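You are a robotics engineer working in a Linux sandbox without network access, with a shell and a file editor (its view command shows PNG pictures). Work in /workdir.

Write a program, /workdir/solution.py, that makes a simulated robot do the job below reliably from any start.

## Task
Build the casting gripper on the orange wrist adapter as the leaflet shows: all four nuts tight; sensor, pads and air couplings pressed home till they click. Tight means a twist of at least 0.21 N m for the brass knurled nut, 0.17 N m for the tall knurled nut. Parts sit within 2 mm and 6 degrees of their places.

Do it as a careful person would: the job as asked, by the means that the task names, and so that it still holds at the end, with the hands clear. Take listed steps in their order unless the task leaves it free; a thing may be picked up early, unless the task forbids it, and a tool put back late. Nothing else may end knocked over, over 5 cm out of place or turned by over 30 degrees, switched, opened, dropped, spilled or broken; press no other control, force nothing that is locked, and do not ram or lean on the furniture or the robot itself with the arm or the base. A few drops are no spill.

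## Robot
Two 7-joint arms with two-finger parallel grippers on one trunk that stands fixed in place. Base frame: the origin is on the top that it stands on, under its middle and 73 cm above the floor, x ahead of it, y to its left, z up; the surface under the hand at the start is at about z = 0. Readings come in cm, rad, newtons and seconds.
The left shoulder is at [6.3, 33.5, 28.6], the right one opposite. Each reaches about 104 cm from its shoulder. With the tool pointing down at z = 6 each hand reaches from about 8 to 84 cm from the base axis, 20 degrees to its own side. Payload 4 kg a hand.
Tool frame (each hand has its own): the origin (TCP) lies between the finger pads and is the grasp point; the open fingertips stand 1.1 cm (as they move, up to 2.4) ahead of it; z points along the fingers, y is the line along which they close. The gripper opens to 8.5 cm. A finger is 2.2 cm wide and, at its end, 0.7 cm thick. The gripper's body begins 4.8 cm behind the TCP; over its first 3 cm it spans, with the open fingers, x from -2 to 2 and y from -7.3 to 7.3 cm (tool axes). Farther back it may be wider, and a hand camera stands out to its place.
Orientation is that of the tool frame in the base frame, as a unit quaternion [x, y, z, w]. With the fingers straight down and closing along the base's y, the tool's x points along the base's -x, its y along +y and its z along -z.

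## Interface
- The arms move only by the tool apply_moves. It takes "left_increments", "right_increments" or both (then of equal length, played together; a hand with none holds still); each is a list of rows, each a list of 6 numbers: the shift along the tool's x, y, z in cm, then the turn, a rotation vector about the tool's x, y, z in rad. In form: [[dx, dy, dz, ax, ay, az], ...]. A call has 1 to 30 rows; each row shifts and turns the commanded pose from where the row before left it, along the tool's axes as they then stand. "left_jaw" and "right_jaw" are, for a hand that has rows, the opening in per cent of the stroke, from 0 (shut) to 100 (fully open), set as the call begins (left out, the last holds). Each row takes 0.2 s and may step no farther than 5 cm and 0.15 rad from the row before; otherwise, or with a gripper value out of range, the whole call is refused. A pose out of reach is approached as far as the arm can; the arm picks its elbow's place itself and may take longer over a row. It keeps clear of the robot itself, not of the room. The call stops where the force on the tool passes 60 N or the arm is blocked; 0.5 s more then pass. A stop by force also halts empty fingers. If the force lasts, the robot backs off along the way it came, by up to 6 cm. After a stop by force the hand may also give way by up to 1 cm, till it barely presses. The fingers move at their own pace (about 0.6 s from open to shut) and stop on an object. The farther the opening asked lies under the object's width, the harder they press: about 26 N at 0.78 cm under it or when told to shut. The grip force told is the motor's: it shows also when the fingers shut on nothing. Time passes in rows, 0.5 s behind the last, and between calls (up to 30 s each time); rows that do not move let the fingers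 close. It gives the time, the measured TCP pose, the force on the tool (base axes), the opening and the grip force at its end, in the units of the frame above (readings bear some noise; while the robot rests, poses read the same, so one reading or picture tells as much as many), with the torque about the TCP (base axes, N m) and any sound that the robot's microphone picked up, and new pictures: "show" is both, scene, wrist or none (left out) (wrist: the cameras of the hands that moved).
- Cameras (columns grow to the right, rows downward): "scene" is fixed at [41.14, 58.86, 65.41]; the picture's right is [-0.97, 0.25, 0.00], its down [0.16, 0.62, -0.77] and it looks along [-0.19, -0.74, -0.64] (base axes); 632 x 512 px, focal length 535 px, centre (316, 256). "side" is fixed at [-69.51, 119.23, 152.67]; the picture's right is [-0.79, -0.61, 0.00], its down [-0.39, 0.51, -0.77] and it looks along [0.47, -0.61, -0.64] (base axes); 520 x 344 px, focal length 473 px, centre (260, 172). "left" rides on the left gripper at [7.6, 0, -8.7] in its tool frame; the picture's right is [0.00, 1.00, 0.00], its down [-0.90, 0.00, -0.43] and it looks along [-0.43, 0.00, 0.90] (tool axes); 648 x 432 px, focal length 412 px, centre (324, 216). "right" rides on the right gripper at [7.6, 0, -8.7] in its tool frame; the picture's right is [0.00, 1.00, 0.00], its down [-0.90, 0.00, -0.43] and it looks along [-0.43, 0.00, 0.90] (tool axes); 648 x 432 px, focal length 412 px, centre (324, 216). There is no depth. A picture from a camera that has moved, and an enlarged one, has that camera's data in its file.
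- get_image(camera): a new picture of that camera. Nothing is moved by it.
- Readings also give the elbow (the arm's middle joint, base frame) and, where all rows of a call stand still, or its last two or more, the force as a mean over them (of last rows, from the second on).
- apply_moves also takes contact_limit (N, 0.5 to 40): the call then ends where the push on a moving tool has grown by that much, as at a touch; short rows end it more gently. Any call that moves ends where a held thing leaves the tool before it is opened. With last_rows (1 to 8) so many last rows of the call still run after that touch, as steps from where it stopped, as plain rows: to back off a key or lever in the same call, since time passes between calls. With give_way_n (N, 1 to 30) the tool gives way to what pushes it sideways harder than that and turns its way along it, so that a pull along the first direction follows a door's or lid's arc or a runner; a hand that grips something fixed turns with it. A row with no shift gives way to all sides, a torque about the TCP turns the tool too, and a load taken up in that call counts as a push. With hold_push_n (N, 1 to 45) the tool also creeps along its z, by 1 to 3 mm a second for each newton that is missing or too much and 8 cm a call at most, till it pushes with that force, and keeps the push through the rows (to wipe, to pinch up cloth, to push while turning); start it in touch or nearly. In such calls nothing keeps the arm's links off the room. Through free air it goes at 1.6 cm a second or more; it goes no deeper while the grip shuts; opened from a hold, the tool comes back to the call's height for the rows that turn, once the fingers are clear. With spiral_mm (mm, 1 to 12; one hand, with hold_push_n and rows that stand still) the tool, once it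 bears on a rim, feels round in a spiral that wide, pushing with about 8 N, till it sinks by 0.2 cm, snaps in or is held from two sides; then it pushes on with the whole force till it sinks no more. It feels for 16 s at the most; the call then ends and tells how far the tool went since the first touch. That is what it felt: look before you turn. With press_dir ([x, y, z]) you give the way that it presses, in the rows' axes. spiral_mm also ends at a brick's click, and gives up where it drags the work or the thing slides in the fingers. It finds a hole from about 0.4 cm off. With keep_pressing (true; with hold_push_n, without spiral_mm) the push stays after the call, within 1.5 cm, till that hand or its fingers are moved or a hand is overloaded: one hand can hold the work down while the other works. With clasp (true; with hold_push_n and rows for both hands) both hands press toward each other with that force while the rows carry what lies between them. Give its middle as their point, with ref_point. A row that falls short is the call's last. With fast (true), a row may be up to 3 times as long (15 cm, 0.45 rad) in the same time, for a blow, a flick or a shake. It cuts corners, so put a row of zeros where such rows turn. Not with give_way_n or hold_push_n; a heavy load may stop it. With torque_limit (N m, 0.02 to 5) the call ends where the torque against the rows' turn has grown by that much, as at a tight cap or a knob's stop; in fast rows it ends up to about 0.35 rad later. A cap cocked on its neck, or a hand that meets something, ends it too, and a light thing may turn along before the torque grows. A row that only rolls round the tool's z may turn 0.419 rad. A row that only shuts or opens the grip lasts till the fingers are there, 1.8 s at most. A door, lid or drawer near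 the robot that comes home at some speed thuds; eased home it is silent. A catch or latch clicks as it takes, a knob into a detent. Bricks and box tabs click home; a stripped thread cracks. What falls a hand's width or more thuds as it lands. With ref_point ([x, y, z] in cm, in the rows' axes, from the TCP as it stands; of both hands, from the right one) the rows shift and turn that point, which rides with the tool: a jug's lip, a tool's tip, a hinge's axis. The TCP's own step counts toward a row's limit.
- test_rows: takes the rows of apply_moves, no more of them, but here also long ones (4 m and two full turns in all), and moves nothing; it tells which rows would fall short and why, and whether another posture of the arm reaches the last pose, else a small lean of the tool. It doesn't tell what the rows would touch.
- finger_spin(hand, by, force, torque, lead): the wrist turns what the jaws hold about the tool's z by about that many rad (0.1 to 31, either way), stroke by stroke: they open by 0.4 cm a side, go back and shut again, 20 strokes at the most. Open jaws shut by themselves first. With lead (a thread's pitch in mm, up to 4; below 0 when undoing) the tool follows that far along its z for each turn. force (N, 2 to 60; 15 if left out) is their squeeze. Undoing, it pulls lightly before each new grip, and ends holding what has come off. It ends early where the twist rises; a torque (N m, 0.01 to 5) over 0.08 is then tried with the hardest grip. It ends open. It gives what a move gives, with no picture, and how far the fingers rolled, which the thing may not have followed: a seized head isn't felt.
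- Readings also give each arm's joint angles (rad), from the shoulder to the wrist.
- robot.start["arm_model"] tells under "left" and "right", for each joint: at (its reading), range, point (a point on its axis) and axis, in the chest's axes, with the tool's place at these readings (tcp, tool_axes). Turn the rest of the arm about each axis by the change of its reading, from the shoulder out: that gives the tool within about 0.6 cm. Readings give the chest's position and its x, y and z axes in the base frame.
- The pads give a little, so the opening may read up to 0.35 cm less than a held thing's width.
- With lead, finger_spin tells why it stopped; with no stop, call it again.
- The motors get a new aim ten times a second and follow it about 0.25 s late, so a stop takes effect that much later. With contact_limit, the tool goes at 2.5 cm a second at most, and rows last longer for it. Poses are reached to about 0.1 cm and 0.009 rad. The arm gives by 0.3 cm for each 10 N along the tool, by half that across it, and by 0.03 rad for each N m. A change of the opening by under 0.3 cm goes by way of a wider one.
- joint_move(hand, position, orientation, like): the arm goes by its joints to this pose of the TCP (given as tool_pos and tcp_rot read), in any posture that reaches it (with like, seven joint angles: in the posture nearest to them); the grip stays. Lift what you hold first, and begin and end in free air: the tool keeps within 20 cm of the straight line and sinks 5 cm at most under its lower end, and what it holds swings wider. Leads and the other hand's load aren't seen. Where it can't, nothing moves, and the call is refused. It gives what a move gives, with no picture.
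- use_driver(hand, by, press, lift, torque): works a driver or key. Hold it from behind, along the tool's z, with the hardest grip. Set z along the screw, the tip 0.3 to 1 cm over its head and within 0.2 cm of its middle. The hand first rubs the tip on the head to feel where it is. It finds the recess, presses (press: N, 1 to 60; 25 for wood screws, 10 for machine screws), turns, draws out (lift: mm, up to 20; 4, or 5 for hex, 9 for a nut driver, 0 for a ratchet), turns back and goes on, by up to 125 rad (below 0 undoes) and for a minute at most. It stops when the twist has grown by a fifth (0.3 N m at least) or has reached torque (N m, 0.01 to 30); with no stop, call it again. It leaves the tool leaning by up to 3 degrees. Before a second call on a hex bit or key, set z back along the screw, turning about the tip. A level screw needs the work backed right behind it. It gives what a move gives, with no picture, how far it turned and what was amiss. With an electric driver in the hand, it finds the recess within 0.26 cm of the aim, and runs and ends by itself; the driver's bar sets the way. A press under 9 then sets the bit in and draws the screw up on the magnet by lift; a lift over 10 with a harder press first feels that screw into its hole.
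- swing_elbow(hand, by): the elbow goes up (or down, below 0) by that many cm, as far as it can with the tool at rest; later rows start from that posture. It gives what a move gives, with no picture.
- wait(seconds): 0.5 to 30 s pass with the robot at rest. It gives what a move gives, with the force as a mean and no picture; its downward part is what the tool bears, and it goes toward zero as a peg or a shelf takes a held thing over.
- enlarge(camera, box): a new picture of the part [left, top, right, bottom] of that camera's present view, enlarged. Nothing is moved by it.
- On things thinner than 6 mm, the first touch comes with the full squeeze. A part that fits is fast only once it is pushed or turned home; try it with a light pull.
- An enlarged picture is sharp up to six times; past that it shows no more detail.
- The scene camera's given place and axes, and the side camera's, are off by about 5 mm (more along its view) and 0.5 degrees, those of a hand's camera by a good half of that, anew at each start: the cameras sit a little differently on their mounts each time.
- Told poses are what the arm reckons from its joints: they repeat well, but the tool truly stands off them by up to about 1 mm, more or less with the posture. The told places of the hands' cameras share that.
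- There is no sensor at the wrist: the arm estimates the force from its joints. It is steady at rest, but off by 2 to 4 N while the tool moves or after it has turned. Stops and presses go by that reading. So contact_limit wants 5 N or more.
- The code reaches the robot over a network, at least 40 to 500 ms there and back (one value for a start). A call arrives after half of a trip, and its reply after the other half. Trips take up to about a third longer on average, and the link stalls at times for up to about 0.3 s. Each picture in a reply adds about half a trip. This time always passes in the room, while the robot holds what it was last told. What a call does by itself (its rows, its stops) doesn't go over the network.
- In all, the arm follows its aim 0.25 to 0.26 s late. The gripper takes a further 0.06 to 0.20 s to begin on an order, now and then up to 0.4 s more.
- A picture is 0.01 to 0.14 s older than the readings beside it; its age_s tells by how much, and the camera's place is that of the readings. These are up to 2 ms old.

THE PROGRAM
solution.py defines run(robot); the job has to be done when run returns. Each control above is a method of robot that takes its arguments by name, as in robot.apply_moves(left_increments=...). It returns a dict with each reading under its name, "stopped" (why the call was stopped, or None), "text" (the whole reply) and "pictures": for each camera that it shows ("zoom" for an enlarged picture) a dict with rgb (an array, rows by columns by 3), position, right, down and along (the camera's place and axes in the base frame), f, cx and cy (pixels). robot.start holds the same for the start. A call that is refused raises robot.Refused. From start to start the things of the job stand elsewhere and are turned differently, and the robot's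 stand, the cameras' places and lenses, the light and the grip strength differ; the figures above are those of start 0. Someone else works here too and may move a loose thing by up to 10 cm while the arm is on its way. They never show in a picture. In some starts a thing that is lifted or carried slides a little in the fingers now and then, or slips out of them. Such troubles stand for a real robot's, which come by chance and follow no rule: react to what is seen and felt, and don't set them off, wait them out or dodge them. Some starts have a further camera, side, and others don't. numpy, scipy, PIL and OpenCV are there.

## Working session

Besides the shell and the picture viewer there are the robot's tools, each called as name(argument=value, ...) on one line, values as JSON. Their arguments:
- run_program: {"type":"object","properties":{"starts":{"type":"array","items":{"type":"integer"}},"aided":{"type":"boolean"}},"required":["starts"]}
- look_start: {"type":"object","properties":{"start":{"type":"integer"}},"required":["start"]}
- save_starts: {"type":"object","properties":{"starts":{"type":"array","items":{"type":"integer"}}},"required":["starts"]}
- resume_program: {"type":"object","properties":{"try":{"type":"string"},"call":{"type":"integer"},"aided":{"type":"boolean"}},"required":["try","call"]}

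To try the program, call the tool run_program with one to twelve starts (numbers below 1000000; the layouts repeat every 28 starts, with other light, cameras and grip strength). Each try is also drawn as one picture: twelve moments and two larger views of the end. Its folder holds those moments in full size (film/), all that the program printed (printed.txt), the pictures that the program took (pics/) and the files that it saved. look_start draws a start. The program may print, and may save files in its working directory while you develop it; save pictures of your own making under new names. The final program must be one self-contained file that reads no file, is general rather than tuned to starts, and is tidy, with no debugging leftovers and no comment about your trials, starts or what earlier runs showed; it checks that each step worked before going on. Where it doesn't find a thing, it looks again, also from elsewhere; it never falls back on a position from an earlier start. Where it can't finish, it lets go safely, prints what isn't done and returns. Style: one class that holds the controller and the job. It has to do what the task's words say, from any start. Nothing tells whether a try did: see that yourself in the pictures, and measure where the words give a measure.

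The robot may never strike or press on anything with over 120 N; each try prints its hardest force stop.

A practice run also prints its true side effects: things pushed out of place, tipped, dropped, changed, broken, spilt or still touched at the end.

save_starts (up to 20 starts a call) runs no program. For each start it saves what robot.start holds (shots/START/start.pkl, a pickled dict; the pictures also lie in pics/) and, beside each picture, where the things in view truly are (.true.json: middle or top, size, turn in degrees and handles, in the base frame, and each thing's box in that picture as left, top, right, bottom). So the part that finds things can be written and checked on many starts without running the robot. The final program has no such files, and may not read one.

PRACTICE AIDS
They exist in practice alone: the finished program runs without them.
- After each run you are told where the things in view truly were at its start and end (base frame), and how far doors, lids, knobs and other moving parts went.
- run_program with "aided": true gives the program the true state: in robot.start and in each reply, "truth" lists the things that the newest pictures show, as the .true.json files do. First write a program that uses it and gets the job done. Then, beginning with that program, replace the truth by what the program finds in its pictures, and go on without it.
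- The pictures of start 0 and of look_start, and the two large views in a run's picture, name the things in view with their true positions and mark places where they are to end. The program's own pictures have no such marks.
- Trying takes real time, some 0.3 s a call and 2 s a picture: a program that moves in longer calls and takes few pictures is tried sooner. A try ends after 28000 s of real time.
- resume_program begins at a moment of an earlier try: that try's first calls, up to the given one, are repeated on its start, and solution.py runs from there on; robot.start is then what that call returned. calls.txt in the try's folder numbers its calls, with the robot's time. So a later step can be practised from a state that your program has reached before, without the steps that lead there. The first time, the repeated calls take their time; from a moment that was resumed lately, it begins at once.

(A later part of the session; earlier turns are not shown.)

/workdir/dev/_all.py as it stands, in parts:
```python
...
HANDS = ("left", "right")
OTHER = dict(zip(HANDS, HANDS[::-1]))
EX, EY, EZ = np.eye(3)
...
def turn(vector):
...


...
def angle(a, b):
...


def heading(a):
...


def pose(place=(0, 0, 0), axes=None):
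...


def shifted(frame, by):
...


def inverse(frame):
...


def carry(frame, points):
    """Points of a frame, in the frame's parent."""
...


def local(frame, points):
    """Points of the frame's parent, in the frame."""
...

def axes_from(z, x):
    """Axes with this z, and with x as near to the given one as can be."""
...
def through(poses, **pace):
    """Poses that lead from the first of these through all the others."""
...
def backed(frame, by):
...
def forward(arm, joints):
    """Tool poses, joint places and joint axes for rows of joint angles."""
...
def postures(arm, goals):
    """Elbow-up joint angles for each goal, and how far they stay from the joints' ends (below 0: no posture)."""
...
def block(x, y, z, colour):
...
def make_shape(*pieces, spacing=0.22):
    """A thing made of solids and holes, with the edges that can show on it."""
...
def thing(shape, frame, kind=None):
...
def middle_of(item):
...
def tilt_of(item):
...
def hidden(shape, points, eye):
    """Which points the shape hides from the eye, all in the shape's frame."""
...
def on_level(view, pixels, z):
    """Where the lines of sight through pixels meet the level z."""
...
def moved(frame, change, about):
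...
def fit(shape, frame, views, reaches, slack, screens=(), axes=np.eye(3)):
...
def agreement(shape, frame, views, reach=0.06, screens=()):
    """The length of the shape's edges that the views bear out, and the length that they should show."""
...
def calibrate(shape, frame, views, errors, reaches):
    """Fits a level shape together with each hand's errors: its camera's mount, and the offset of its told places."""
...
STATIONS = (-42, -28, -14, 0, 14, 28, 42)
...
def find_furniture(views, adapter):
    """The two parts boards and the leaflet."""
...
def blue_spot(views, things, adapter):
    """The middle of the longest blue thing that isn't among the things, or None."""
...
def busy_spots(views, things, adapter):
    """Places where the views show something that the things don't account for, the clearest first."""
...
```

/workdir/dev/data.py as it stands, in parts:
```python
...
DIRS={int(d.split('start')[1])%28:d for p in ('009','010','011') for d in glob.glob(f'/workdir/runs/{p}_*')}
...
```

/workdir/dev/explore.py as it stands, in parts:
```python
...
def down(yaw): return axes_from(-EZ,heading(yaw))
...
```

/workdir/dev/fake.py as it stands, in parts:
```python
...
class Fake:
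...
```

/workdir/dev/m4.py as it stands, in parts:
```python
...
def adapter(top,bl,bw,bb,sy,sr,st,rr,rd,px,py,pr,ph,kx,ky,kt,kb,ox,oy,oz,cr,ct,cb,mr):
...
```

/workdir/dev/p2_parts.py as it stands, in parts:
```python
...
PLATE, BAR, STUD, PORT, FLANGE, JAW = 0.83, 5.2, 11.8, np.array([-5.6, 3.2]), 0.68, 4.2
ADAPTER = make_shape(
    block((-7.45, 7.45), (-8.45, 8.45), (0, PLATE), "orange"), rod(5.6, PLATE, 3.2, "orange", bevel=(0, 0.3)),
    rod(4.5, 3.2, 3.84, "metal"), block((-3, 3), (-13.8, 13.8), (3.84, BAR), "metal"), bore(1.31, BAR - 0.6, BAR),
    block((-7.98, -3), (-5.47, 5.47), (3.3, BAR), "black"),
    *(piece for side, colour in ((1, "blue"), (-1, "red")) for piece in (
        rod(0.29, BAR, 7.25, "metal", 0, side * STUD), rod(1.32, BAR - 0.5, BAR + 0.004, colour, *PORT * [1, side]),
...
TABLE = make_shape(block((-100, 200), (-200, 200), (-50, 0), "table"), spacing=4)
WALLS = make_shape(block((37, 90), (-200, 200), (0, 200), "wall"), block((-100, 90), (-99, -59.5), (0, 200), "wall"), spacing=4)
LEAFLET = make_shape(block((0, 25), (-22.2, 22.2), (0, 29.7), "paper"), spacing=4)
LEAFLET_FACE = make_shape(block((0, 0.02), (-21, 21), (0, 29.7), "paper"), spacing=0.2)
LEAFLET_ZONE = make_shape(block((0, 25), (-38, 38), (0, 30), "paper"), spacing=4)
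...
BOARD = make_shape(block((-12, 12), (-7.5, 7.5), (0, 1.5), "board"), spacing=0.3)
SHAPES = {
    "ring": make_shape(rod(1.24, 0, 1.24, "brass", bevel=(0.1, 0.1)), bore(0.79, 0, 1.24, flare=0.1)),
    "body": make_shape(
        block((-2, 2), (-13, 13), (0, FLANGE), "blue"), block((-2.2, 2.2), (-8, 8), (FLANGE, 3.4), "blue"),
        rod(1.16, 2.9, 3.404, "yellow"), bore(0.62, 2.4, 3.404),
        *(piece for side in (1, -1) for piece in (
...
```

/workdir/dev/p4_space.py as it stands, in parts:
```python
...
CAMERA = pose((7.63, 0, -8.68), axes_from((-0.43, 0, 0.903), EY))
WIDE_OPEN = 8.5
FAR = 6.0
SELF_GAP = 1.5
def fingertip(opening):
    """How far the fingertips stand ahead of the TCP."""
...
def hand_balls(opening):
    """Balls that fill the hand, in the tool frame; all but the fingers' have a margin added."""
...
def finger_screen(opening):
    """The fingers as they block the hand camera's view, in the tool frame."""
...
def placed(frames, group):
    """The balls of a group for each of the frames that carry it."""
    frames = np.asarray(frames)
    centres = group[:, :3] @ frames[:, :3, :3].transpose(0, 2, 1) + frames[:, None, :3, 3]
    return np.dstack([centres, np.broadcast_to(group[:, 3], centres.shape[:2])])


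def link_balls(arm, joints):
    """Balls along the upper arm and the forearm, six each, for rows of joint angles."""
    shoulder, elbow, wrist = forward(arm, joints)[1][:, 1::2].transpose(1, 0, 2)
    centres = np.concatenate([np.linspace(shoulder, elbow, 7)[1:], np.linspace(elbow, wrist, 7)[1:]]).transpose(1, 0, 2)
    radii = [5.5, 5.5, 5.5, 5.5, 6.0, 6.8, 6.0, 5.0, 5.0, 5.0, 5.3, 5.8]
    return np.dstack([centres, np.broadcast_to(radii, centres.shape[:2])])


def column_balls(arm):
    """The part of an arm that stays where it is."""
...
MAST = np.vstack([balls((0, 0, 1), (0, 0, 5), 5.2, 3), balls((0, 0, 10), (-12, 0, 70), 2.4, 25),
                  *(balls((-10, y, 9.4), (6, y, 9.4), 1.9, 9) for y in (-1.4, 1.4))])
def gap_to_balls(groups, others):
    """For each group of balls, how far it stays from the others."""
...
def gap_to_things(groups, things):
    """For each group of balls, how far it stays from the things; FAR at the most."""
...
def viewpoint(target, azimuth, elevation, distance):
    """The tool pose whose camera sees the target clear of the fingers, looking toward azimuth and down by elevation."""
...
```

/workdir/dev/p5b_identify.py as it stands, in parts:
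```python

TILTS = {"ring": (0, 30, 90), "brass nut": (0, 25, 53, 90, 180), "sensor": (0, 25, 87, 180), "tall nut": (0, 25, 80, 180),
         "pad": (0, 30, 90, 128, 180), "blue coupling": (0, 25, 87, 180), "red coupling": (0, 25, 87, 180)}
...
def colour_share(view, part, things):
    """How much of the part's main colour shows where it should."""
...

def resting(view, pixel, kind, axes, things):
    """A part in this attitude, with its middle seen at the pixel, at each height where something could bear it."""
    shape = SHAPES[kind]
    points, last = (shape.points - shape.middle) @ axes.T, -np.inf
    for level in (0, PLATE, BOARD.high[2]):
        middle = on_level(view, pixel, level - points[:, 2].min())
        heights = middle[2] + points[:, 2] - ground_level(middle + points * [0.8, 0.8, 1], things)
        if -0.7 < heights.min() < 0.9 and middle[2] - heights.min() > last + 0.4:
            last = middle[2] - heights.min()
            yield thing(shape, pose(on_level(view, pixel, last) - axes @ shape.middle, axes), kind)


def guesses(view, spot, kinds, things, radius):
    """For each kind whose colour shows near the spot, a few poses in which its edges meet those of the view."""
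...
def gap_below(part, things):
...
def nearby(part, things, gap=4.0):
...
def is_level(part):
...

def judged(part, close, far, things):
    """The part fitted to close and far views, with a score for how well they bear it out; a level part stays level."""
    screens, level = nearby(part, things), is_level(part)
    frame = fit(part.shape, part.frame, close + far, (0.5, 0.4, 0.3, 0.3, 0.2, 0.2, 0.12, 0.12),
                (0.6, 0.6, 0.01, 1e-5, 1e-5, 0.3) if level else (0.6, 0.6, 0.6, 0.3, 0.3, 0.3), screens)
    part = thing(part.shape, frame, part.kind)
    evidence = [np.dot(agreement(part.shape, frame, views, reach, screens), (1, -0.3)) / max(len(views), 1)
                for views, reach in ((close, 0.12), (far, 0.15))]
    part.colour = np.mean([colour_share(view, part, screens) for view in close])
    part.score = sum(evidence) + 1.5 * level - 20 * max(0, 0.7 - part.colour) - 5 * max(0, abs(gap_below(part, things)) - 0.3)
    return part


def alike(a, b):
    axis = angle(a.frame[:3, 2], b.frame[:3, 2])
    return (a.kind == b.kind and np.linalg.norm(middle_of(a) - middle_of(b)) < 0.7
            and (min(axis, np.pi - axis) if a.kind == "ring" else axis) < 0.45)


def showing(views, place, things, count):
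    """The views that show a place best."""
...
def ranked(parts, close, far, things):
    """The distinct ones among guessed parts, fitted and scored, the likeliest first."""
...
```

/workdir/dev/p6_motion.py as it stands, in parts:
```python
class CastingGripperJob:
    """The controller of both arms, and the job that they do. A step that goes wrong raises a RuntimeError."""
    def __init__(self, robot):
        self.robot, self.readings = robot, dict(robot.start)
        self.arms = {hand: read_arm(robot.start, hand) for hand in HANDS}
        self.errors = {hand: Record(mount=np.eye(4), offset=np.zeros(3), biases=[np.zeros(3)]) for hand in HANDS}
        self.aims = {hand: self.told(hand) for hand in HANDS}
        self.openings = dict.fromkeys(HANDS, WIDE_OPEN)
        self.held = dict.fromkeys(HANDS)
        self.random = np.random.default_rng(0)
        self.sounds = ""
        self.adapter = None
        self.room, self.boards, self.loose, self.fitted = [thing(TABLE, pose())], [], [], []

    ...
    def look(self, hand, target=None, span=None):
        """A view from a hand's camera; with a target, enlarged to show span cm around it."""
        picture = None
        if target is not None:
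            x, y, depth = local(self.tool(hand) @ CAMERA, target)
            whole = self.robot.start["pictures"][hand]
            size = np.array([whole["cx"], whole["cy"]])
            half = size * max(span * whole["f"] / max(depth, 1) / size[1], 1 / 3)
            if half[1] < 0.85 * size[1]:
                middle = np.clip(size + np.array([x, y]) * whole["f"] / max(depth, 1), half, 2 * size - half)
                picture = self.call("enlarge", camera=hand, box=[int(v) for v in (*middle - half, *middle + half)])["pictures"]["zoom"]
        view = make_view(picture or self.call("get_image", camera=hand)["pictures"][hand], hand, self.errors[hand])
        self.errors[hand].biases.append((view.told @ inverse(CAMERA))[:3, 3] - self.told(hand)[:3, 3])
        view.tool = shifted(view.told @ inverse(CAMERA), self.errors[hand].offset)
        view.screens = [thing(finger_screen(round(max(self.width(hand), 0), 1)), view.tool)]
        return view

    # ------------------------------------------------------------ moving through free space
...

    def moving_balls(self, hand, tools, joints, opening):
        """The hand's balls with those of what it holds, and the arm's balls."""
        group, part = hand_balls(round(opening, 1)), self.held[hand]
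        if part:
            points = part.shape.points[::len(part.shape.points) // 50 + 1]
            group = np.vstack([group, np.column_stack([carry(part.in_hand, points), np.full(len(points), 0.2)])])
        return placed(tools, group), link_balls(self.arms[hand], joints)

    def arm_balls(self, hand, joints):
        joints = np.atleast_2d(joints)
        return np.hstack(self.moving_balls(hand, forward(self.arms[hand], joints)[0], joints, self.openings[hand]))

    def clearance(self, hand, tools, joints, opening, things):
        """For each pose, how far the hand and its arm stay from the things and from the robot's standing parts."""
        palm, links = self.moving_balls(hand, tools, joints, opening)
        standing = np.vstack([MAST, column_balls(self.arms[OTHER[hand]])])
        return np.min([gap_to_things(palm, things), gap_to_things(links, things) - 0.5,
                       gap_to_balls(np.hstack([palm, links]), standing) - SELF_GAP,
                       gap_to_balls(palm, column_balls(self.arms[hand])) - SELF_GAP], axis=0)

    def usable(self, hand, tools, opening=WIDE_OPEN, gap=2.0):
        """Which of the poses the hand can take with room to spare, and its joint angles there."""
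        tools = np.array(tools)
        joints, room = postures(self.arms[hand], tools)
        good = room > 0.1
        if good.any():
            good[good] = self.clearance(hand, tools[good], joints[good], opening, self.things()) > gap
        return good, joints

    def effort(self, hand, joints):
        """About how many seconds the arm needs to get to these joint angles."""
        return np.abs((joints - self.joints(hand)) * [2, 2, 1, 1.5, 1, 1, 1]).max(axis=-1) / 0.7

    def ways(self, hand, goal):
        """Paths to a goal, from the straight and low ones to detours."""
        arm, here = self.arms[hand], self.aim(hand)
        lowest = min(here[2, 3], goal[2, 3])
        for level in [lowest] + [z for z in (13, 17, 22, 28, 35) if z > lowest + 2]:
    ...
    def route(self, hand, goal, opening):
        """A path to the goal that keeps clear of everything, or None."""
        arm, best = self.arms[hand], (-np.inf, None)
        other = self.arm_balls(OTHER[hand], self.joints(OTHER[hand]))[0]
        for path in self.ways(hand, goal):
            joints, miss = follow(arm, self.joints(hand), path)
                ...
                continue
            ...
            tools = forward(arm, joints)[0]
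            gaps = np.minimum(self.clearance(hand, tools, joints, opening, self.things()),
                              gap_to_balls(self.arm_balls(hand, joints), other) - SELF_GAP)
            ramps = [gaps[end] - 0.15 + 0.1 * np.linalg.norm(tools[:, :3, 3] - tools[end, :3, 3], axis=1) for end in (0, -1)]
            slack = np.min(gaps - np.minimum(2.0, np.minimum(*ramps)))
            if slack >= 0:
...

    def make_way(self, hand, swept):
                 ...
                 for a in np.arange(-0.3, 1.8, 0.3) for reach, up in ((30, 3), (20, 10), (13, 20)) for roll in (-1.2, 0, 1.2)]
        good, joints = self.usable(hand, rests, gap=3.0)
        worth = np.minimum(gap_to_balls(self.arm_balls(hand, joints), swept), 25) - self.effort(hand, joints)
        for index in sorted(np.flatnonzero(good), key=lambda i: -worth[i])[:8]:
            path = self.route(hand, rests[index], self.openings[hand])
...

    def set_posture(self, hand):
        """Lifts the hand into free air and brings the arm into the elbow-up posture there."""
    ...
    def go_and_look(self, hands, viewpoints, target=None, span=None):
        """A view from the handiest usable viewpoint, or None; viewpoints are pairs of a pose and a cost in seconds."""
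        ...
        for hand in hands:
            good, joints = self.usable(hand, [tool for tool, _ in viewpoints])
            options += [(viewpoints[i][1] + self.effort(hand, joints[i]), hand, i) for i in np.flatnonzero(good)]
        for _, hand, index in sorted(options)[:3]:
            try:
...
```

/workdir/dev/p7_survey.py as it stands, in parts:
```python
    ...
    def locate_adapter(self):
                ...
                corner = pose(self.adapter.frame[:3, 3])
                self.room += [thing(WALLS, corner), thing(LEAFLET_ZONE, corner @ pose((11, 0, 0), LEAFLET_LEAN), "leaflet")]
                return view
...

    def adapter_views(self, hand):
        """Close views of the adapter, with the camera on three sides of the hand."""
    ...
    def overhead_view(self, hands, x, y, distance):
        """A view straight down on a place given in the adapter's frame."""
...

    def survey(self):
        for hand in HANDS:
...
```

```bash
cd /workdir/dev; python3 - <<'E'
s=open('p2_parts.py').read()
s=s.replace('''LEAFLET = make_shape(''','''NEIGHBOUR = make_shape(block((-18, 14), (47.5, 75), (0, 6.5), "others"), spacing=4)
CLUTTER = make_shape(block((-100, 200), (-200, 200), (-50, 5.5), "others"), spacing=4)
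LEAFLET = make_shape(''')
s+='''
# How a part is held: its width between the fingers, the height of its waist, and that of the fingertips while it is fitted.
# How it goes in: how high over its place it meets the rim, how high it bears once it has entered, and what makes it fast.
KINDS = {
    "ring": Record(width=2.48, waist=0.62, tip=0.62, rim=0.6, entered=0.0, twist=None, clicks=False),
    "body": Record(width=4.4, waist=2.0, tip=1.2, rim=2.05, entered=0.0, twist=None, clicks=False),
    "brass nut": Record(width=2.74, waist=1.38, tip=0.85, rim=1.37, entered=0.6, twist=0.21, clicks=False),
    "sensor": Record(width=1.5, waist=1.9, tip=1.3, rim=1.0, entered=0.4, twist=None, clicks=True),
    "finger": Record(width=2.4, waist=2.0, tip=0.3, rim=2.2, entered=0.0, twist=None, clicks=False),
    "tall nut": Record(width=2.5, waist=3.2, tip=2.8, rim=1.4, entered=0.6, twist=0.17, clicks=False),
    "pad": Record(width=2.2, waist=0.8, tip=0.35, rim=0.9, entered=0.4, twist=None, clicks=True),
    "blue coupling": Record(width=1.8, waist=2.2, tip=1.7, rim=1.0, entered=0.4, twist=None, clicks=True),
    "red coupling": Record(width=1.8, waist=2.2, tip=1.7, rim=1.0, entered=0.4, twist=None, clicks=True),
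}
THREAD_PITCH = 0.1


def leaflet_steps():
    """The parts in the leaflet's order, each with its seat on the adapter (host None) or on the part of an earlier step."""
    steps = [("ring", None, pose((0, 0, BAR - 0.6))), ("body", None, pose((0, 0, BAR))),
             *(("brass nut", None, pose((0, side * STUD, BAR + FLANGE))) for side in (1, -1)),
             ("sensor", 1, pose((0, 0, 2.4))),
             *(("finger", 1, pose((0, side * 1.7, JAW), turn(side * np.pi / 2 * EZ))) for side in (1, -1)),
             *(("tall nut", 1, pose((0, side * 6.4, JAW + 0.8))) for side in (1, -1)),
             *(("pad", finger, pose((0.9, 0, 3.5))) for finger in (5, 6)),
             ("blue coupling", None, pose((*PORT, BAR - 1))), ("red coupling", None, pose((*PORT * [1, -1], BAR - 1)))]
    return [Record(number=k, kind=kind, host=host, seat=seat, part=None, done=False) for k, (kind, host, seat) in enumerate(steps)]
'''
open('p2_parts.py','w').write(s)

s=open('p4_space.py').read()
s=s.replace('''    """The balls of a group for each of the frames that carry it."""
    frames = np.asarray(frames)
    centres = group[:, :3] @ frames[:, :3, :3].transpose(0, 2, 1) + frames[:, None, :3, 3]
    return np.dstack([centres, np.broadcast_to(group[:, 3], centres.shape[:2])])
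''','''    """The balls of a group for each of the frames that carry it."""
    frames = np.asarray(frames)
    centres = group[..., :3] @ frames[:, :3, :3].transpose(0, 2, 1) + frames[:, None, :3, 3]
    return np.dstack([centres, np.broadcast_to(group[..., 3], centres.shape[:2])])


def hands_at(tools, openings):
    return placed(tools, np.array([hand_balls(round(max(o, 0), 1)) for o in np.broadcast_to(openings, len(tools))]))


def part_balls(shape):
    points = shape.points[::len(shape.points) // 70 + 1]
    return np.column_stack([points, np.zeros(len(points))])
''')
open('p4_space.py','w').write(s)

s=open('p5b_identify.py').read()
s=s.replace('''            yield thing(shape, pose(on_level(view, pixel, last) - axes @ shape.middle, axes), kind)
''','''            for sunk in {0, may_sink(kind) * (level == BOARD.high[2] and axes[2, 2] > 0.99999)}:
                yield thing(shape, pose(on_level(view, pixel, last - sunk) - axes @ shape.middle, axes), kind)
''')
s=s.replace('''def resting(''','''def may_sink(kind):
    """How deep a part can stand in a hole of a board."""
    return 1.0 if kind == "sensor" or "coupling" in kind else 0.0


def resting(''')
a=s.index('def judged('); b=s.index('def alike(')
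s=s[:a]+'''def variants(part, things):
    """The part as it is, and set level on the ground if it leans a little, or free to lean if it is level."""
    yield part
    axes, middle = part.frame[:3, :3], middle_of(part)
    if is_level(part):
        yield thing(part.shape, moved(part.frame, np.array([0, 0, 0, 0.01, 0, 0]), middle), part.kind)
    elif abs(axes[2, 2]) > 0.87:
        axes = axes_from(np.sign(axes[2, 2]) * EZ, axes[:, 0])
        level = thing(part.shape, pose(middle - axes @ part.shape.middle, axes), part.kind)
        yield thing(part.shape, shifted(level.frame, -gap_below(level, things) * EZ), part.kind)


def judged(part, close, far, things):
    """The part fitted to close and far views, with a score for how well they bear it out; a level part stays level."""
    screens, level = nearby(part, things), is_level(part)
    frame = fit(part.shape, part.frame, close + far, (0.5, 0.4, 0.3, 0.3, 0.2, 0.2, 0.12, 0.12),
                (0.6, 0.6, 0.001, 1e-5, 1e-5, 0.3) if level else (0.6, 0.6, 0.6, 0.3, 0.3, 0.3), screens)
    part = thing(part.shape, frame, part.kind)
    evidence = sum(np.dot(agreement(part.shape, frame, views, 0.12, screens), (1, -0.3)) / max(len(views), 1) for views in (close, far))
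    gap, colour = gap_below(part, things), np.mean([colour_share(view, part, screens) for view in close])
    part.score = (evidence + level * (1 + 0.1 * abs(evidence)) - 20 * max(0, 0.7 - colour)
                  - 5 * max(0, gap - 0.3, -gap - 0.3 - may_sink(part.kind) * (tilt_of(part) < 0.2)))
    part.views = close
    return part


'''+s[b:]
open('p5b_identify.py','w').write(s)

s=open('p6_motion.py').read()
s=s.replace('''        self.adapter = None
''','''        self.adapter, self.steps, self.last_seen = None, leaflet_steps(), {}
''')
s=s.replace('''        view.screens = [thing(finger_screen(round(max(self.width(hand), 0), 1)), view.tool)]
''','''        view.screens = [thing(finger_screen(round(max(self.width(hand), 0), 1)), view.tool)]
        view.robot = np.vstack([MAST, *map(column_balls, self.arms.values()), self.arm_balls(OTHER[hand], self.joints(OTHER[hand]))[0]])
''')
a=s.index('    def moving_balls('); b=s.index('    def effort(')
s=s[:a]+'''    def arm_balls(self, hand, joints):
        """Balls that fill an arm, its hand and what it holds, for rows of joint angles."""
        joints, part = np.atleast_2d(joints), self.held[hand]
        tools = forward(self.arms[hand], joints)[0]
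        load = [placed(tools @ part.in_hand, part_balls(part.shape))] if part else []
        return np.hstack([hands_at(tools, self.width(hand)), link_balls(self.arms[hand], joints), *load])

    def clearance(self, hand, tools, joints, openings, things):
        """For each pose, how far the hand and its arm stay from the things and from the robot's standing parts."""
        palm, links = hands_at(tools, openings), link_balls(self.arms[hand], joints)
        standing = np.vstack([MAST, column_balls(self.arms[OTHER[hand]])])
        return np.min([gap_to_things(palm, things), gap_to_things(links, things) - 0.5,
                       gap_to_balls(np.hstack([palm, links]), standing) - SELF_GAP,
                       gap_to_balls(palm, column_balls(self.arms[hand])) - SELF_GAP], axis=0)

    def room_at(self, hand, tools, openings, things):
        """The clearance at each pose (-FAR where the arm can't take it), and the joint angles there."""
        tools = np.array(tools)
        joints, room = postures(self.arms[hand], tools)
        gaps, good = np.full(len(tools), -FAR), room > 0.08
        if good.any():
            gaps[good] = self.clearance(hand, tools[good], joints[good], np.broadcast_to(openings, len(tools))[good], things)
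        return gaps, joints

    def surroundings(self):
        """What a travelling hand keeps clear of: the things, and the layer over the table in which loose parts may lie."""
        return [thing(CLUTTER, pose()), *self.things()]

'''+s[b:]
s=s.replace('''            gaps = np.minimum(self.clearance(hand, tools, joints, opening, self.things()),
                              gap_to_balls(self.arm_balls(hand, joints), other) - SELF_GAP)
''','''            gaps = np.minimum(self.clearance(hand, tools, joints, opening, things),
                              gap_to_balls(self.arm_balls(hand, joints), other) - SELF_GAP)
            if part:
                load = placed(tools @ part.in_hand, part_balls(part.shape))
                gaps = np.min([gaps, gap_to_things(load, things), gap_to_balls(load, standing) - SELF_GAP], axis=0)
''')
s=s.replace('''        arm, best = self.arms[hand], (-np.inf, None)
        other = self.arm_balls(OTHER[hand], self.joints(OTHER[hand]))[0]
''','''        arm, part, things, best = self.arms[hand], self.held[hand], self.surroundings(), (-np.inf, None)
        other = self.arm_balls(OTHER[hand], self.joints(OTHER[hand]))[0]
        standing = np.vstack([MAST, *map(column_balls, self.arms.values())])
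''')
s=s.replace('''        good, joints = self.usable(hand, rests, gap=3.0)
''','''        gaps, joints = self.room_at(hand, rests, WIDE_OPEN, self.surroundings())
''').replace("sorted(np.flatnonzero(good), key=lambda i: -worth[i])","sorted(np.flatnonzero(gaps > 3), key=lambda i: -worth[i])")
s=s.replace('''            good, joints = self.usable(hand, [tool for tool, _ in viewpoints])
            options += [(viewpoints[i][1] + self.effort(hand, joints[i]), hand, i) for i in np.flatnonzero(good)]
''','''            gaps, joints = self.room_at(hand, [tool for tool, _ in viewpoints], WIDE_OPEN, self.surroundings())
            options += [(viewpoints[i][1] + self.effort(hand, joints[i]), hand, i) for i in np.flatnonzero(gaps > 2)]
''')
open('p6_motion.py','w').write(s)

s=open('p7_survey.py').read()
s=s.replace('''                self.room += [thing(WALLS, corner), thing(LEAFLET_ZONE''','''                self.room += [thing(WALLS, corner), thing(NEIGHBOUR, corner), thing(LEAFLET_ZONE''')
a=s.index('    def survey(')
s=s[:a]+'''    def overhead_views(self, hand, x):
        """Views down on the hand's share of the table."""
        stations = [y for y in STATIONS if (self.adapter.frame[1, 3] * 1.3 + y > 0) == (hand == "left")]
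        return list(filter(None, (self.overhead_view([hand], x, y, 45) for y in stations[::1 if hand == "left" else -1])))

    def survey(self):
        """Finds the adapter, learns the cameras' errors from it, and finds the boards, the leaflet and the parts."""
        for hand in HANDS:
            self.set_posture(hand)
        views = [self.locate_adapter()]
        for hand in (views[0].hand, OTHER[views[0].hand]):
            views += self.adapter_views(hand) + self.overhead_views(hand, -7)
        self.adapter.frame = calibrate(ADAPTER, self.adapter.frame, views, self.errors,
                                       (0.8, 0.7, 0.6, 0.5, 0.4, 0.3, 0.3, 0.2, 0.2, 0.15, 0.1, 0.1, 0.07, 0.07))
        self.boards, self.room[-1] = find_furniture(views, self.adapter)
        self.take_stock(views)

    def missing(self):
        """The kinds of which fewer parts are known than the steps need."""
        known = [t.kind for t in self.fitted + self.loose + list(filter(None, self.held.values()))]
        needed = [step.kind for step in self.steps]
        return [kind for kind in KINDS if known.count(kind) < needed.count(kind)]

    def close_view(self, place, size, earlier):
        """A view of a place, past the things around it and from another side than the earlier views."""
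        probes = place + np.array([[0, 0, -0.8], *(0.3 * size * heading(a) - 0.5 * EZ for a in np.arange(6) * np.pi / 3)])
        options = list(itertools.product(np.arange(12) * np.pi / 6, (0.8, 1.05, 1.3, 1.55), (0, 6, 14)))
        tools = np.array([viewpoint(place, azimuth, elevation, 13 + 1.5 * size + far) for azimuth, elevation, far in options])
        eyes = (tools @ CAMERA)[:, :3, 3]
        costs = np.array([6 * abs(elevation - 1.05) + far / 2 for _, elevation, far in options])
        for item in self.fitted + self.loose + self.room[-1:]:
            blocked = hidden(item.shape, local(item.frame, np.tile(probes, (len(eyes), 1))), local(item.frame, eyes.repeat(len(probes), 0)))
            costs += 30 * blocked.reshape(len(eyes), -1).mean(axis=1)
        for view in earlier:
            costs += 30 * np.maximum(0.7 - angle(eyes - place, view.camera[:3, 3] - place), 0)
        return self.go_and_look(HANDS, list(zip(tools, costs)), place, size)

    def examine(self, spot, kinds, far, least_views=1):
        """Looks closely at a spot, from further sides while in doubt, and notes the part that lies there."""
        size, things = 15 if kinds == ["body"] else 6, self.things()
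        close, parts = [], []
        while len(close) < 3:
            view = self.close_view(spot, size, close)
            if not view:
                break
            close, far = close + [view], showing(far, spot, things, 3)
            parts = ranked([*guesses(view, spot, kinds, things, 2.5 + size / 10), *parts], close, far, things)
            score = parts[0].score if parts else 0
            spot = middle_of(parts[0]) if score > SURE else spot
            plain = score > 2 * SURE and is_level(parts[0])
            if len(close) >= least_views and (plain or score < 1 or (score > SURE and len(close) > 1)):
                break
        if parts and parts[0].score > SURE and not any(alike(parts[0], known) for known in self.loose):
            self.loose.append(parts[0])

    def take_stock(self, views, least_views=1):
        """Examines what the views show beside the known things, till no part is missing."""
        for view in views:
            view.doubt = 0.35
        if "body" in self.missing():
            spot = blue_spot(views, self.things(), self.adapter)
            if spot is not None:
                self.examine(spot, ["body"], views, least_views)
        kinds = sorted({step.kind for step in self.steps if not step.part} - {"body"})
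        visited = [np.full(3, np.inf)]
        for least in (0.3, 0.22, 0.14):
            spots = busy_spots(views, self.things(), self.adapter) if set(kinds) & set(self.missing()) else []
            spots = [spot for strength, spot in spots if strength > least][:20]
            while spots and set(kinds) & set(self.missing()):
                spots.sort(key=lambda spot: -np.linalg.norm(spot - np.nan_to_num(visited[-1], posinf=spots[0][1])))
                spot = spots.pop()
                explained = gap_to_things(np.array([[[*spot, 0]]]), self.loose + self.room[1:])[0] < 0.8
                if not explained and np.linalg.norm(spot - visited, axis=1).min() > 1.5:
                    visited.append(spot)
                    self.examine(spot, kinds, views, least_views)

    def search(self, kind):
        """Looks for a missing part where it was last seen, then all over the table."""
        if kind in self.last_seen:
            place, sides = self.last_seen.pop(kind) * [1, 1, 0], []
            for _ in range(2):
                sides += filter(None, [self.close_view(place, 18, sides)])
            self.take_stock(sides)
        for x in (-14, 2):
            if kind in self.missing():
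                self.take_stock([view for hand in HANDS for view in self.overhead_views(hand, x)], least_views=2)

    def confirm(self, part, view):
        """Brings a loose part's pose up to date from a new view; a part that has left its place is noted as missing."""
        things = self.things(without=part)
        seen = judged(part, [view], [], things)
        if seen.score < SURE / 2 or np.linalg.norm(middle_of(seen) - middle_of(part)) > 0.8:
            self.lose(part)
            raise RuntimeError(f"the {part.kind} is no longer where it was")
        for earlier in part.views:
            earlier.doubt = 0.2
        vars(part).update(vars(ranked(variants(part, things), part.views[-2:] + [view], [], things)[0]))

    def lose(self, part):
        self.loose = [t for t in self.loose if t is not part]
        self.last_seen[part.kind] = middle_of(part)
'''
open('p7_survey.py','w').write(s)
s=open('p5b_identify.py').read()
s=s.replace('''TILTS = {''','''SURE = 3.5
TILTS = {''')
open('p5b_identify.py','w').write(s)
E
cat > p5c_grasp.py <<'E'


# ---------------------------------------------------------------- grasps

STANDOFF = 7.5
HOVER = 4.5
TOUCHING = 0.1


def symmetries(kind):
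    """The turns about its upright axis that leave a part as it is."""
    count = {"finger": 1, "body": 2}.get(kind, 24)
    return np.array([pose(axes=turn(2 * np.pi * k / count * EZ)) for k in range(count)])


def grasp(point, closing, width, play, pitch=0.0, depth=0.0, offset=0.0, cost=0.0):
    """A grip in a part's frame: the fingertips reach depth past the point, and open by play on either side."""
    axes = np.column_stack([np.cross(closing, -EZ), closing, -EZ]) @ turn(pitch * EY)
    return Record(tool=pose(point, axes) @ pose((offset, 0, depth - fingertip(width))), width=width,
                  opening=width + 2 * play, cost=cost + 10 * (0.7 - play), rest=None)


@functools.lru_cache(maxsize=None)
def fitting_grasps(kind):
    """The grips, from above, with which a part can be fitted."""
    width, tip = KINDS[kind].width, KINDS[kind].tip
    if kind == "body":
        return [grasp((0, y, tip + 0.8), side * EX, width, play, pitch, 0.8, cost=2 * abs(y) + 30 * abs(pitch))
                for side in (1, -1) for y in (0, -2.5, 2.5, -5, 5) for pitch in (0, -0.25, 0.25, -0.5, 0.5) for play in (0.7, 0.4)]
    if kind == "finger":
        return [grasp((x, 0, z), side * EY, width, play, cost=cost)
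                for side in (1, -1) for x, z, cost in ((2.2, tip, 0), (1.6, 1.2, 8)) for play in (0.7, 0.4)]
    return [grasp(tip * EZ, spin[:3, 1], width, play) for spin in symmetries(kind) for play in (0.7, 0.4)]


def holds(part):
    """Where a part can be held: points on it, each with the way that the fingers close and the width there."""
    width, waist = KINDS[part.kind].width, KINDS[part.kind].waist
    if part.kind == "body":
        return [((0, y, waist), side * EX, width) for y in (0, -3, 3, -6, 6) for side in (1, -1)]
    if part.kind == "finger":
        return [(point, side * closing, across) for side in (1, -1) for point, closing, across in (
            ((0.9, 0, 2.3), EY, width), ((1.1, 0, 1.1), EY, width), ((4.2, 0, 0.45), EY, width), ((0.9, 0, 2.5), EX, 1.8))]
    level = axes_from(EZ, part.frame[2, :3])[:, 1]
    return [(waist * EZ, spin[:3, :3] @ level, width) for spin in symmetries(part.kind)]


def rests(kind, closing, upright):
    """The attitudes in which a part that is held across closing can be set down."""
    if upright:
        return [np.eye(3)] + [turn(np.pi * closing)] * (kind == "ring")
    if kind == "finger":
        return [turn(-np.pi / 2 * EY), turn(np.pi / 2 * EX), turn(-np.pi / 2 * EX)]
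    return [turn(side * np.pi / 2 * closing) for side in (1, -1)] * (kind != "body")


def moving_grasps(part, upright):
    """The grips with which a part can be taken and set down on the table, upright or lying; rest is its pose there."""
    found = []
    for point, closing, width in holds(part):
        slope = abs(part.frame[2, :3] @ closing)
        for axes in rests(part.kind, closing, upright) * int(slope < 0.45):
            rest = pose(-np.min(part.shape.points @ axes[2]) * EZ, axes)
            for pitch in np.arange(-24, 24) * np.pi / 24:
                ahead = grasp(point, closing, width, 0, pitch).tool[:3, 2]
                leans = np.array([angle(frame[:3, :3] @ ahead, -EZ) for frame in (part.frame, rest)])
                if leans.max() < 1.1 and abs(axes[2] @ closing) < 0.1:
                    for depth, offset in itertools.product((0.3, 0.6, 0.9), (0, -0.6, 0.6)):
                        cost = 4 * leans @ leans + 8 * slope + 8 * (0.9 - depth) + 4 * abs(offset)
                        found.append(grasp(point, closing, width, 0.7, pitch, depth, offset, cost))
                        found[-1].rest = rest
    if not found:
        return []
    hands = hands_at([g.rest @ g.tool for g in found], [g.width for g in found])
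    for g, gap in zip(found, (hands[..., 2] - hands[..., 3]).min(axis=1)):
        g.cost += 12 * max(0.45 - gap, 0) + 1e6 * (gap < TOUCHING)
    return [g for g in found if g.cost < 1e6]


def standoff(tool):
    """The pose from which the hand goes in to grip."""
    return backed(tool, STANDOFF / max(-tool[2, 2], 0.6))


def strain(joints):
    """What a posture costs for fine work: a stretched arm is soft, and joints near their ends leave no room to correct."""
    return 25 * np.maximum(1.0 - joints[..., 3], 0) + 10 * np.maximum(np.abs(joints[..., 6]) - 2.6, 0)
E
cat > p8_plan.py <<'E'

    # ------------------------------------------------------------ planning how to take a part

    def seat(self, step):
        """The pose in which a step's part is to end."""
        if step.host is None:
            return self.adapter.frame @ step.seat
        host = self.steps[step.host]
        return (host.part.frame if host.part else self.seat(host)) @ step.seat

    def things_at(self, step, part):
        """What will stand around a part when its step comes."""
        before = [s for s in self.steps[:step.number] if not s.part]
        gone = {s.kind for s in before} - {step.kind}
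        return ([t for t in self.things(without=part) if t.kind not in gone or not any(t is p for p in self.loose)]
                + [thing(SHAPES[s.kind], self.seat(s), s.kind) for s in before])

    def way_out(self, part, grip, things):
        """The tool's poses that take a gripped part out from among the things, or None."""
        tool, best = part.frame @ grip.tool, (-0.4, None)
        sideways = [0.35 * EZ + length * heading(a) for length in (2, 4.5, 7) for a in np.arange(8) * np.pi / 4]
        for first in [EZ, -4 * tool[:3, 2], *sideways]:
            way = [shifted(tool, first), shifted(tool, first + (STANDOFF - first[2]) * EZ)]
            tools = np.array([tool] + through([tool] + way, step=0.5))
            gaps = gap_to_things(placed(tools @ inverse(grip.tool), part_balls(part.shape)), things)
            wanted = np.minimum(gaps[0] - 0.05 + 0.25 * np.linalg.norm(tools[:, :3, 3] - tool[:3, 3], axis=1), 0.25)
            slack = min(np.min(gaps - wanted), 4 * gap_to_things(hands_at(tools, grip.width), things).min())
            if slack >= 0:
                return way
            best = max(best, (slack, way), key=lambda pair: pair[0])
        return best[1]

    def takes(self, hand, part, grips, things):
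        """The ways in which a hand can take a part with one of the grips, the cheapest first."""
        tools = part.frame @ np.array([g.tool for g in grips]).reshape(-1, 4, 4)
        widths, openings = np.array([(g.width, g.opening) for g in grips]).reshape(-1, 2).T
        hands = hands_at(tools, widths) if grips else np.zeros((0, 1, 4))
        live = np.flatnonzero((hands[..., 2] - hands[..., 3]).min(axis=1) > TOUCHING)
        gaps, costs = np.full(len(grips), FAR), np.array([g.cost for g in grips])
        for share in (0, 0, 0.15, 0.4, 1):
            if not len(live):
                return
            closed = gaps[live[0]] == FAR
            stops = [pose(tool[:3, 3] + share * (standoff(tool) - tool)[:3, 3], tool[:3, :3]) for tool in tools[live]]
            room, joints = self.room_at(hand, stops, (widths if closed else openings)[live], things + [part] * int(not closed))
            costs[live] += strain(joints) / 3 if closed else self.effort(hand, joints) * (share == 1)
            gaps[live] = np.minimum(gaps[live], np.minimum(room - share, FAR - 1))
            live = live[gaps[live] > TOUCHING]
        costs += 20 * np.maximum(0.6 - gaps, 0)
        for index in sorted(live, key=lambda i: costs[i])[:40]:
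            way = self.way_out(part, grips[index], things)
            if way:
                yield Record(hand=hand, part=part, grip=grips[index], cost=costs[index], gap=gaps[index], place=None)

    def seat_choice(self, hand, step, tool_on_part, things):
        """The cost of fitting a part that is held so, and the part's pose in its seat; or None."""
        kind, frames = KINDS[step.kind], self.seat(step) @ symmetries(step.kind)
        tools = frames @ tool_on_part
        hovers = pose((kind.rim + HOVER) * EZ) @ tools
        (gaps, joints), (above, _) = (self.room_at(hand, t, kind.width + 0.8, things) for t in (tools, hovers))
        costs = strain(joints) + 8 * np.maximum(1.2 - gaps, 0) + self.effort(hand, joints) / 2
        rims, eyes = frames[:, :3, 3] + (kind.rim + 0.05) * EZ, (hovers @ CAMERA)[:, :3, 3]
        for item in things:
            costs += 8 * hidden(item.shape, local(item.frame, rims), local(item.frame, eyes))
        good = np.flatnonzero((gaps > 0.02) & (above > 1))
        return min(((costs[i], frames[i]) for i in good), key=lambda pair: pair[0], default=None)

    def fitting_plan(self, part, step):
        """The best way to take a part so that it can go straight into its seat, or None."""
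        things, plans = self.things_at(step, part), []
        if part.kind == "ring" and part.frame[2, 2] < 0:
            part.frame = part.frame @ pose(2 * part.shape.middle, turn(np.pi * EX))
        for hand in HANDS * int(tilt_of(part) < 0.55):
            ways = self.takes(hand, part, fitting_grasps(part.kind), things)
            for plan in itertools.islice(ways, 40 if part.kind in ("body", "finger") else 1):
                choice = self.seat_choice(hand, step, plan.grip.tool, things)
                if choice:
                    plan.cost += choice[0]
                    plans.append(plan)
                    if choice[0] < 8:
                        break
        return min(plans, key=lambda plan: plan.cost, default=None)

    def free_places(self, hand, part, grip, things):
        """Poses on the table in which the hand can leave a part that it holds so, the handiest first."""
        spots = carry(self.adapter.frame, list(itertools.product(np.arange(-26, 16, 3), np.arange(-46, 46, 3), [0])))
        raised_things = [t for t in things if t.shape is not TABLE]
        probes = np.column_stack([spots + EZ, np.zeros(len(spots))])[:, None]
        room = np.minimum(gap_to_things(probes, raised_things), gap_to_balls(probes, MAST) - 8)
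        reach = np.linalg.norm((spots - self.arms[hand].shoulder)[:, :2], axis=1)
        costs = (np.linalg.norm(spots - middle_of(part), axis=1) + np.linalg.norm(spots - self.adapter.frame[:3, 3], axis=1)) / 15
        costs += 2 * (FAR - room) + np.maximum(np.abs(reach - 40) - 10, 0) / 2
        order = [i for i in np.argsort(costs) if room[i] > 4.5 and spots[i, 0] > 8]
        for first in range(0, len(order), 25):
            middle = carry(grip.rest, part.shape.middle) * [1, 1, 0]
            frames = np.array([pose(spots[i], turn(a * EZ)) @ shifted(grip.rest, -middle)
                               for i in order[first:first + 25] for a in np.arange(12) * np.pi / 6])
            gaps, joints = self.room_at(hand, frames @ grip.tool, grip.opening, raised_things)
            above = self.room_at(hand, [standoff(tool) for tool in frames @ grip.tool], grip.opening, things)[0]
            around = gap_to_things(placed(frames, part_balls(part.shape)), raised_things)
            worth = costs[order[first:first + 25]].repeat(12) + strain(joints) + self.effort(hand, joints) / 2
            yield from (frames[i] for i in np.argsort(worth) if gaps[i] > 1.2 and above[i] > 1.2 and around[i] > 2.5)

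    def moving_plan(self, part, step, may_lie=True):
        """The best way to set a part down where it can be taken for fitting, or at least be set upright from; or None."""
        things = self.things(without=part)
        for upright in (True, False)[:1 + may_lie]:
            grips, plans = moving_grasps(part, upright), []
            for hand in HANDS:
                for plan, plan.place in itertools.islice((
                        (plan, place) for plan in itertools.islice(self.takes(hand, part, grips, things), 4)
                        for place in itertools.islice(self.free_places(hand, part, plan.grip, things), 0, 40, 7)), 16):
                    there, part.frame = part.frame, plan.place
                    onward = self.fitting_plan(part, step) if upright else self.moving_plan(part, step, may_lie=False)
                    part.frame = there
                    if onward:
                        plans.append(plan)
                        break
            if plans:
                return min(plans, key=lambda plan: plan.cost)
        return None

    def plan_for(self, step):
        """What to do next toward a step: fit one of its parts, set one upright or in reach, or clear a part out of its way."""
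        parts = [part for part in self.loose if part.kind == step.kind]
        for planner in (self.fitting_plan, self.moving_plan):
            plans = list(filter(None, (planner(part, step) for part in parts)))
            if plans:
                return min(plans, key=lambda plan: plan.cost + 20 * (plan.part.score < 1.5 * SURE))
        for part in parts:
            for other in sorted(nearby(part, self.loose), key=lambda t: np.linalg.norm(middle_of(t) - middle_of(part)))[1:]:
                plan = self.moving_plan(other, self.step_for(other))
                if plan:
                    return plan
        raise RuntimeError(f"no hand can take the {step.kind}")

    def step_for(self, part):
        """The last step that is still to use a part of this kind."""
        return [step for step in self.steps if step.kind == part.kind][-1]
E
cat > t_plan.py <<'E'
import os; os.environ['OMP_NUM_THREADS']=os.environ['OPENBLAS_NUM_THREADS']='1'
import sys; sys.path.insert(0,'/workdir/dev')
from devlib import *
from data import *
from fake import Fake
from multiprocessing import Pool
g=load('p0_head','p1_shapes','p2_parts','p3_vision','p4_space','p5_find','p5b_identify','p5c_grasp','p6_motion','p7_survey','p8_plan'); globals().update(g)
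FU=pickle.load(open('/workdir/dev/furn.pkl','rb')); ID=pickle.load(open('/workdir/dev/id.pkl','rb'))
def job(L):
    d=pickle.load(open(DIRS[L]+'/log.pkl','rb')); R=Fake(g,L); J=CastingGripperJob(R)
    for h in HANDS: J.set_posture(h)
    J.adapter=thing(ADAPTER,d['adapter']); J.fitted=[J.adapter]; c=pose(d['adapter'][:3,3])
    J.room+=[thing(WALLS,c),thing(NEIGHBOUR,c),thing(LEAFLET,FU[L][2],'leaflet')]; J.boards=[thing(BOARD,f,'board') for f in FU[L][:2]]
    rs=[r for r in ID if r['L']==L]
    for r,n in zip(rs,rs[1:]+[None]):
        if n and n['second']: continue
        t=r['truth']; S=SHAPES[r['kind']]
        if t['tilt']<6: Rm=turn(np.radians(t['yaw'])*EZ) if r['kind']!='finger' else r['P'][0]['frame'][:3,:3]
        else: Rm=r['P'][0]['frame'][:3,:3]
        p=thing(S,pose(t['centre']-Rm@S.middle,Rm) if t['tilt']<6 and r['kind']!='finger' else r['P'][0]['frame'],r['kind']); p.score=9; p.views=[]; J.loose.append(p)
    t=[e['tag'] for e in d['log'] if e['tag']!='survey' and e['tag']['name']=='gripper body'][0]
    p=thing(SHAPES['body'],pose([*t['centre'][:2],t['centre'][2]-3.2],turn(np.radians(t['yaw']-90)*EZ)),'body'); p.score=99; p.views=[]; J.loose.append(p)
    return J
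def one(L):
    J=job(L); out=[]; T=time.time()
    def say(s,p,t0): out.append('%s%s:%s c%.0f g%.2f L%.0f%s%s'%(s.kind,'(%s)'%p.part.kind*(p.part.kind!=s.kind),p.hand[0],p.cost,p.gap,np.degrees(angle((p.part.frame@p.grip.tool)[:3,2],-EZ)),'' if p.place is None else ' T%.0f->T%.0f L%.0f'%(np.degrees(tilt_of(p.part)),np.degrees(angle(p.place[:3,2],EZ)),np.degrees(angle((p.place@p.grip.tool)[:3,2],-EZ))),' %.0fs'%(time.time()-t0)*(time.time()-t0>4)))
    for p in list(J.loose):
        s=J.step_for(p); t0=time.time()
        if s.number>1 and nearby(p,[J.adapter],6):
            f=J.fitting_plan(p,s)
            if not f or f.gap<.3:
                m=J.moving_plan(p,s)
                if m: out.append('EARLY'); say(s,m,t0); p.frame=m.place
                else: out.append('NO-EARLY '+p.kind)
    for s in J.steps:
        for k in range(4):
            t0=time.time()
            try: p=J.plan_for(s)
            except RuntimeError as e:
                p=[p for p in J.loose if p.kind==s.kind][0]; out.append('FAIL %s %s T%.0f'%(s.kind,middle_of(p).round(1),np.degrees(tilt_of(p)))); part=p; break
            part=p.part
            if p.place is not None or p.cost>22 or p.gap<.2 and s.kind!='finger': say(s,p,t0)
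            if p.place is None: break
            p.part.frame=p.place
        J.loose=[t for t in J.loose if t is not part]; part.frame=J.seat(s); s.part=part; J.fitted.append(part)
    return '%d (%.0fs) '%(L,time.time()-T)+' | '.join(out)
if __name__=='__main__':
    for r in Pool(2).imap(one,[int(a) for a in sys.argv[1:]] or range(28)): print(r,flush=True)
E
cp /tmp/id.pkl id.pkl; time python3 t_plan.py 11 0 2>&1 | tail -20
```

```text
11 (7s) sensor:l c3 g0.55 L15 T0->T0 L15 | pad:l c11 g0.50 L15 T0->T0 L15 | pad:r c12 g0.50 L15 T0->T0 L15
0 (11s) EARLY | finger:r c21 g0.16 L0 T0->T0 L0 | body:r c29 g0.32 L14 | brass nut:r c5 g0.58 L15 T0->T0 L15 | brass nut:r c16 g0.47 L34 T89->T90 L30 | brass nut:r c13 g0.58 L37 T90->T0 L52 | sensor:r c6 g0.63 L38 T0->T0 L38 | finger:r c4 g0.54 L8 T1->T0 L8 | tall nut:r c2 g0.55 L8 T0->T0 L8
real	0m11.761s
user	0m17.081s
sys	0m0.651s
```

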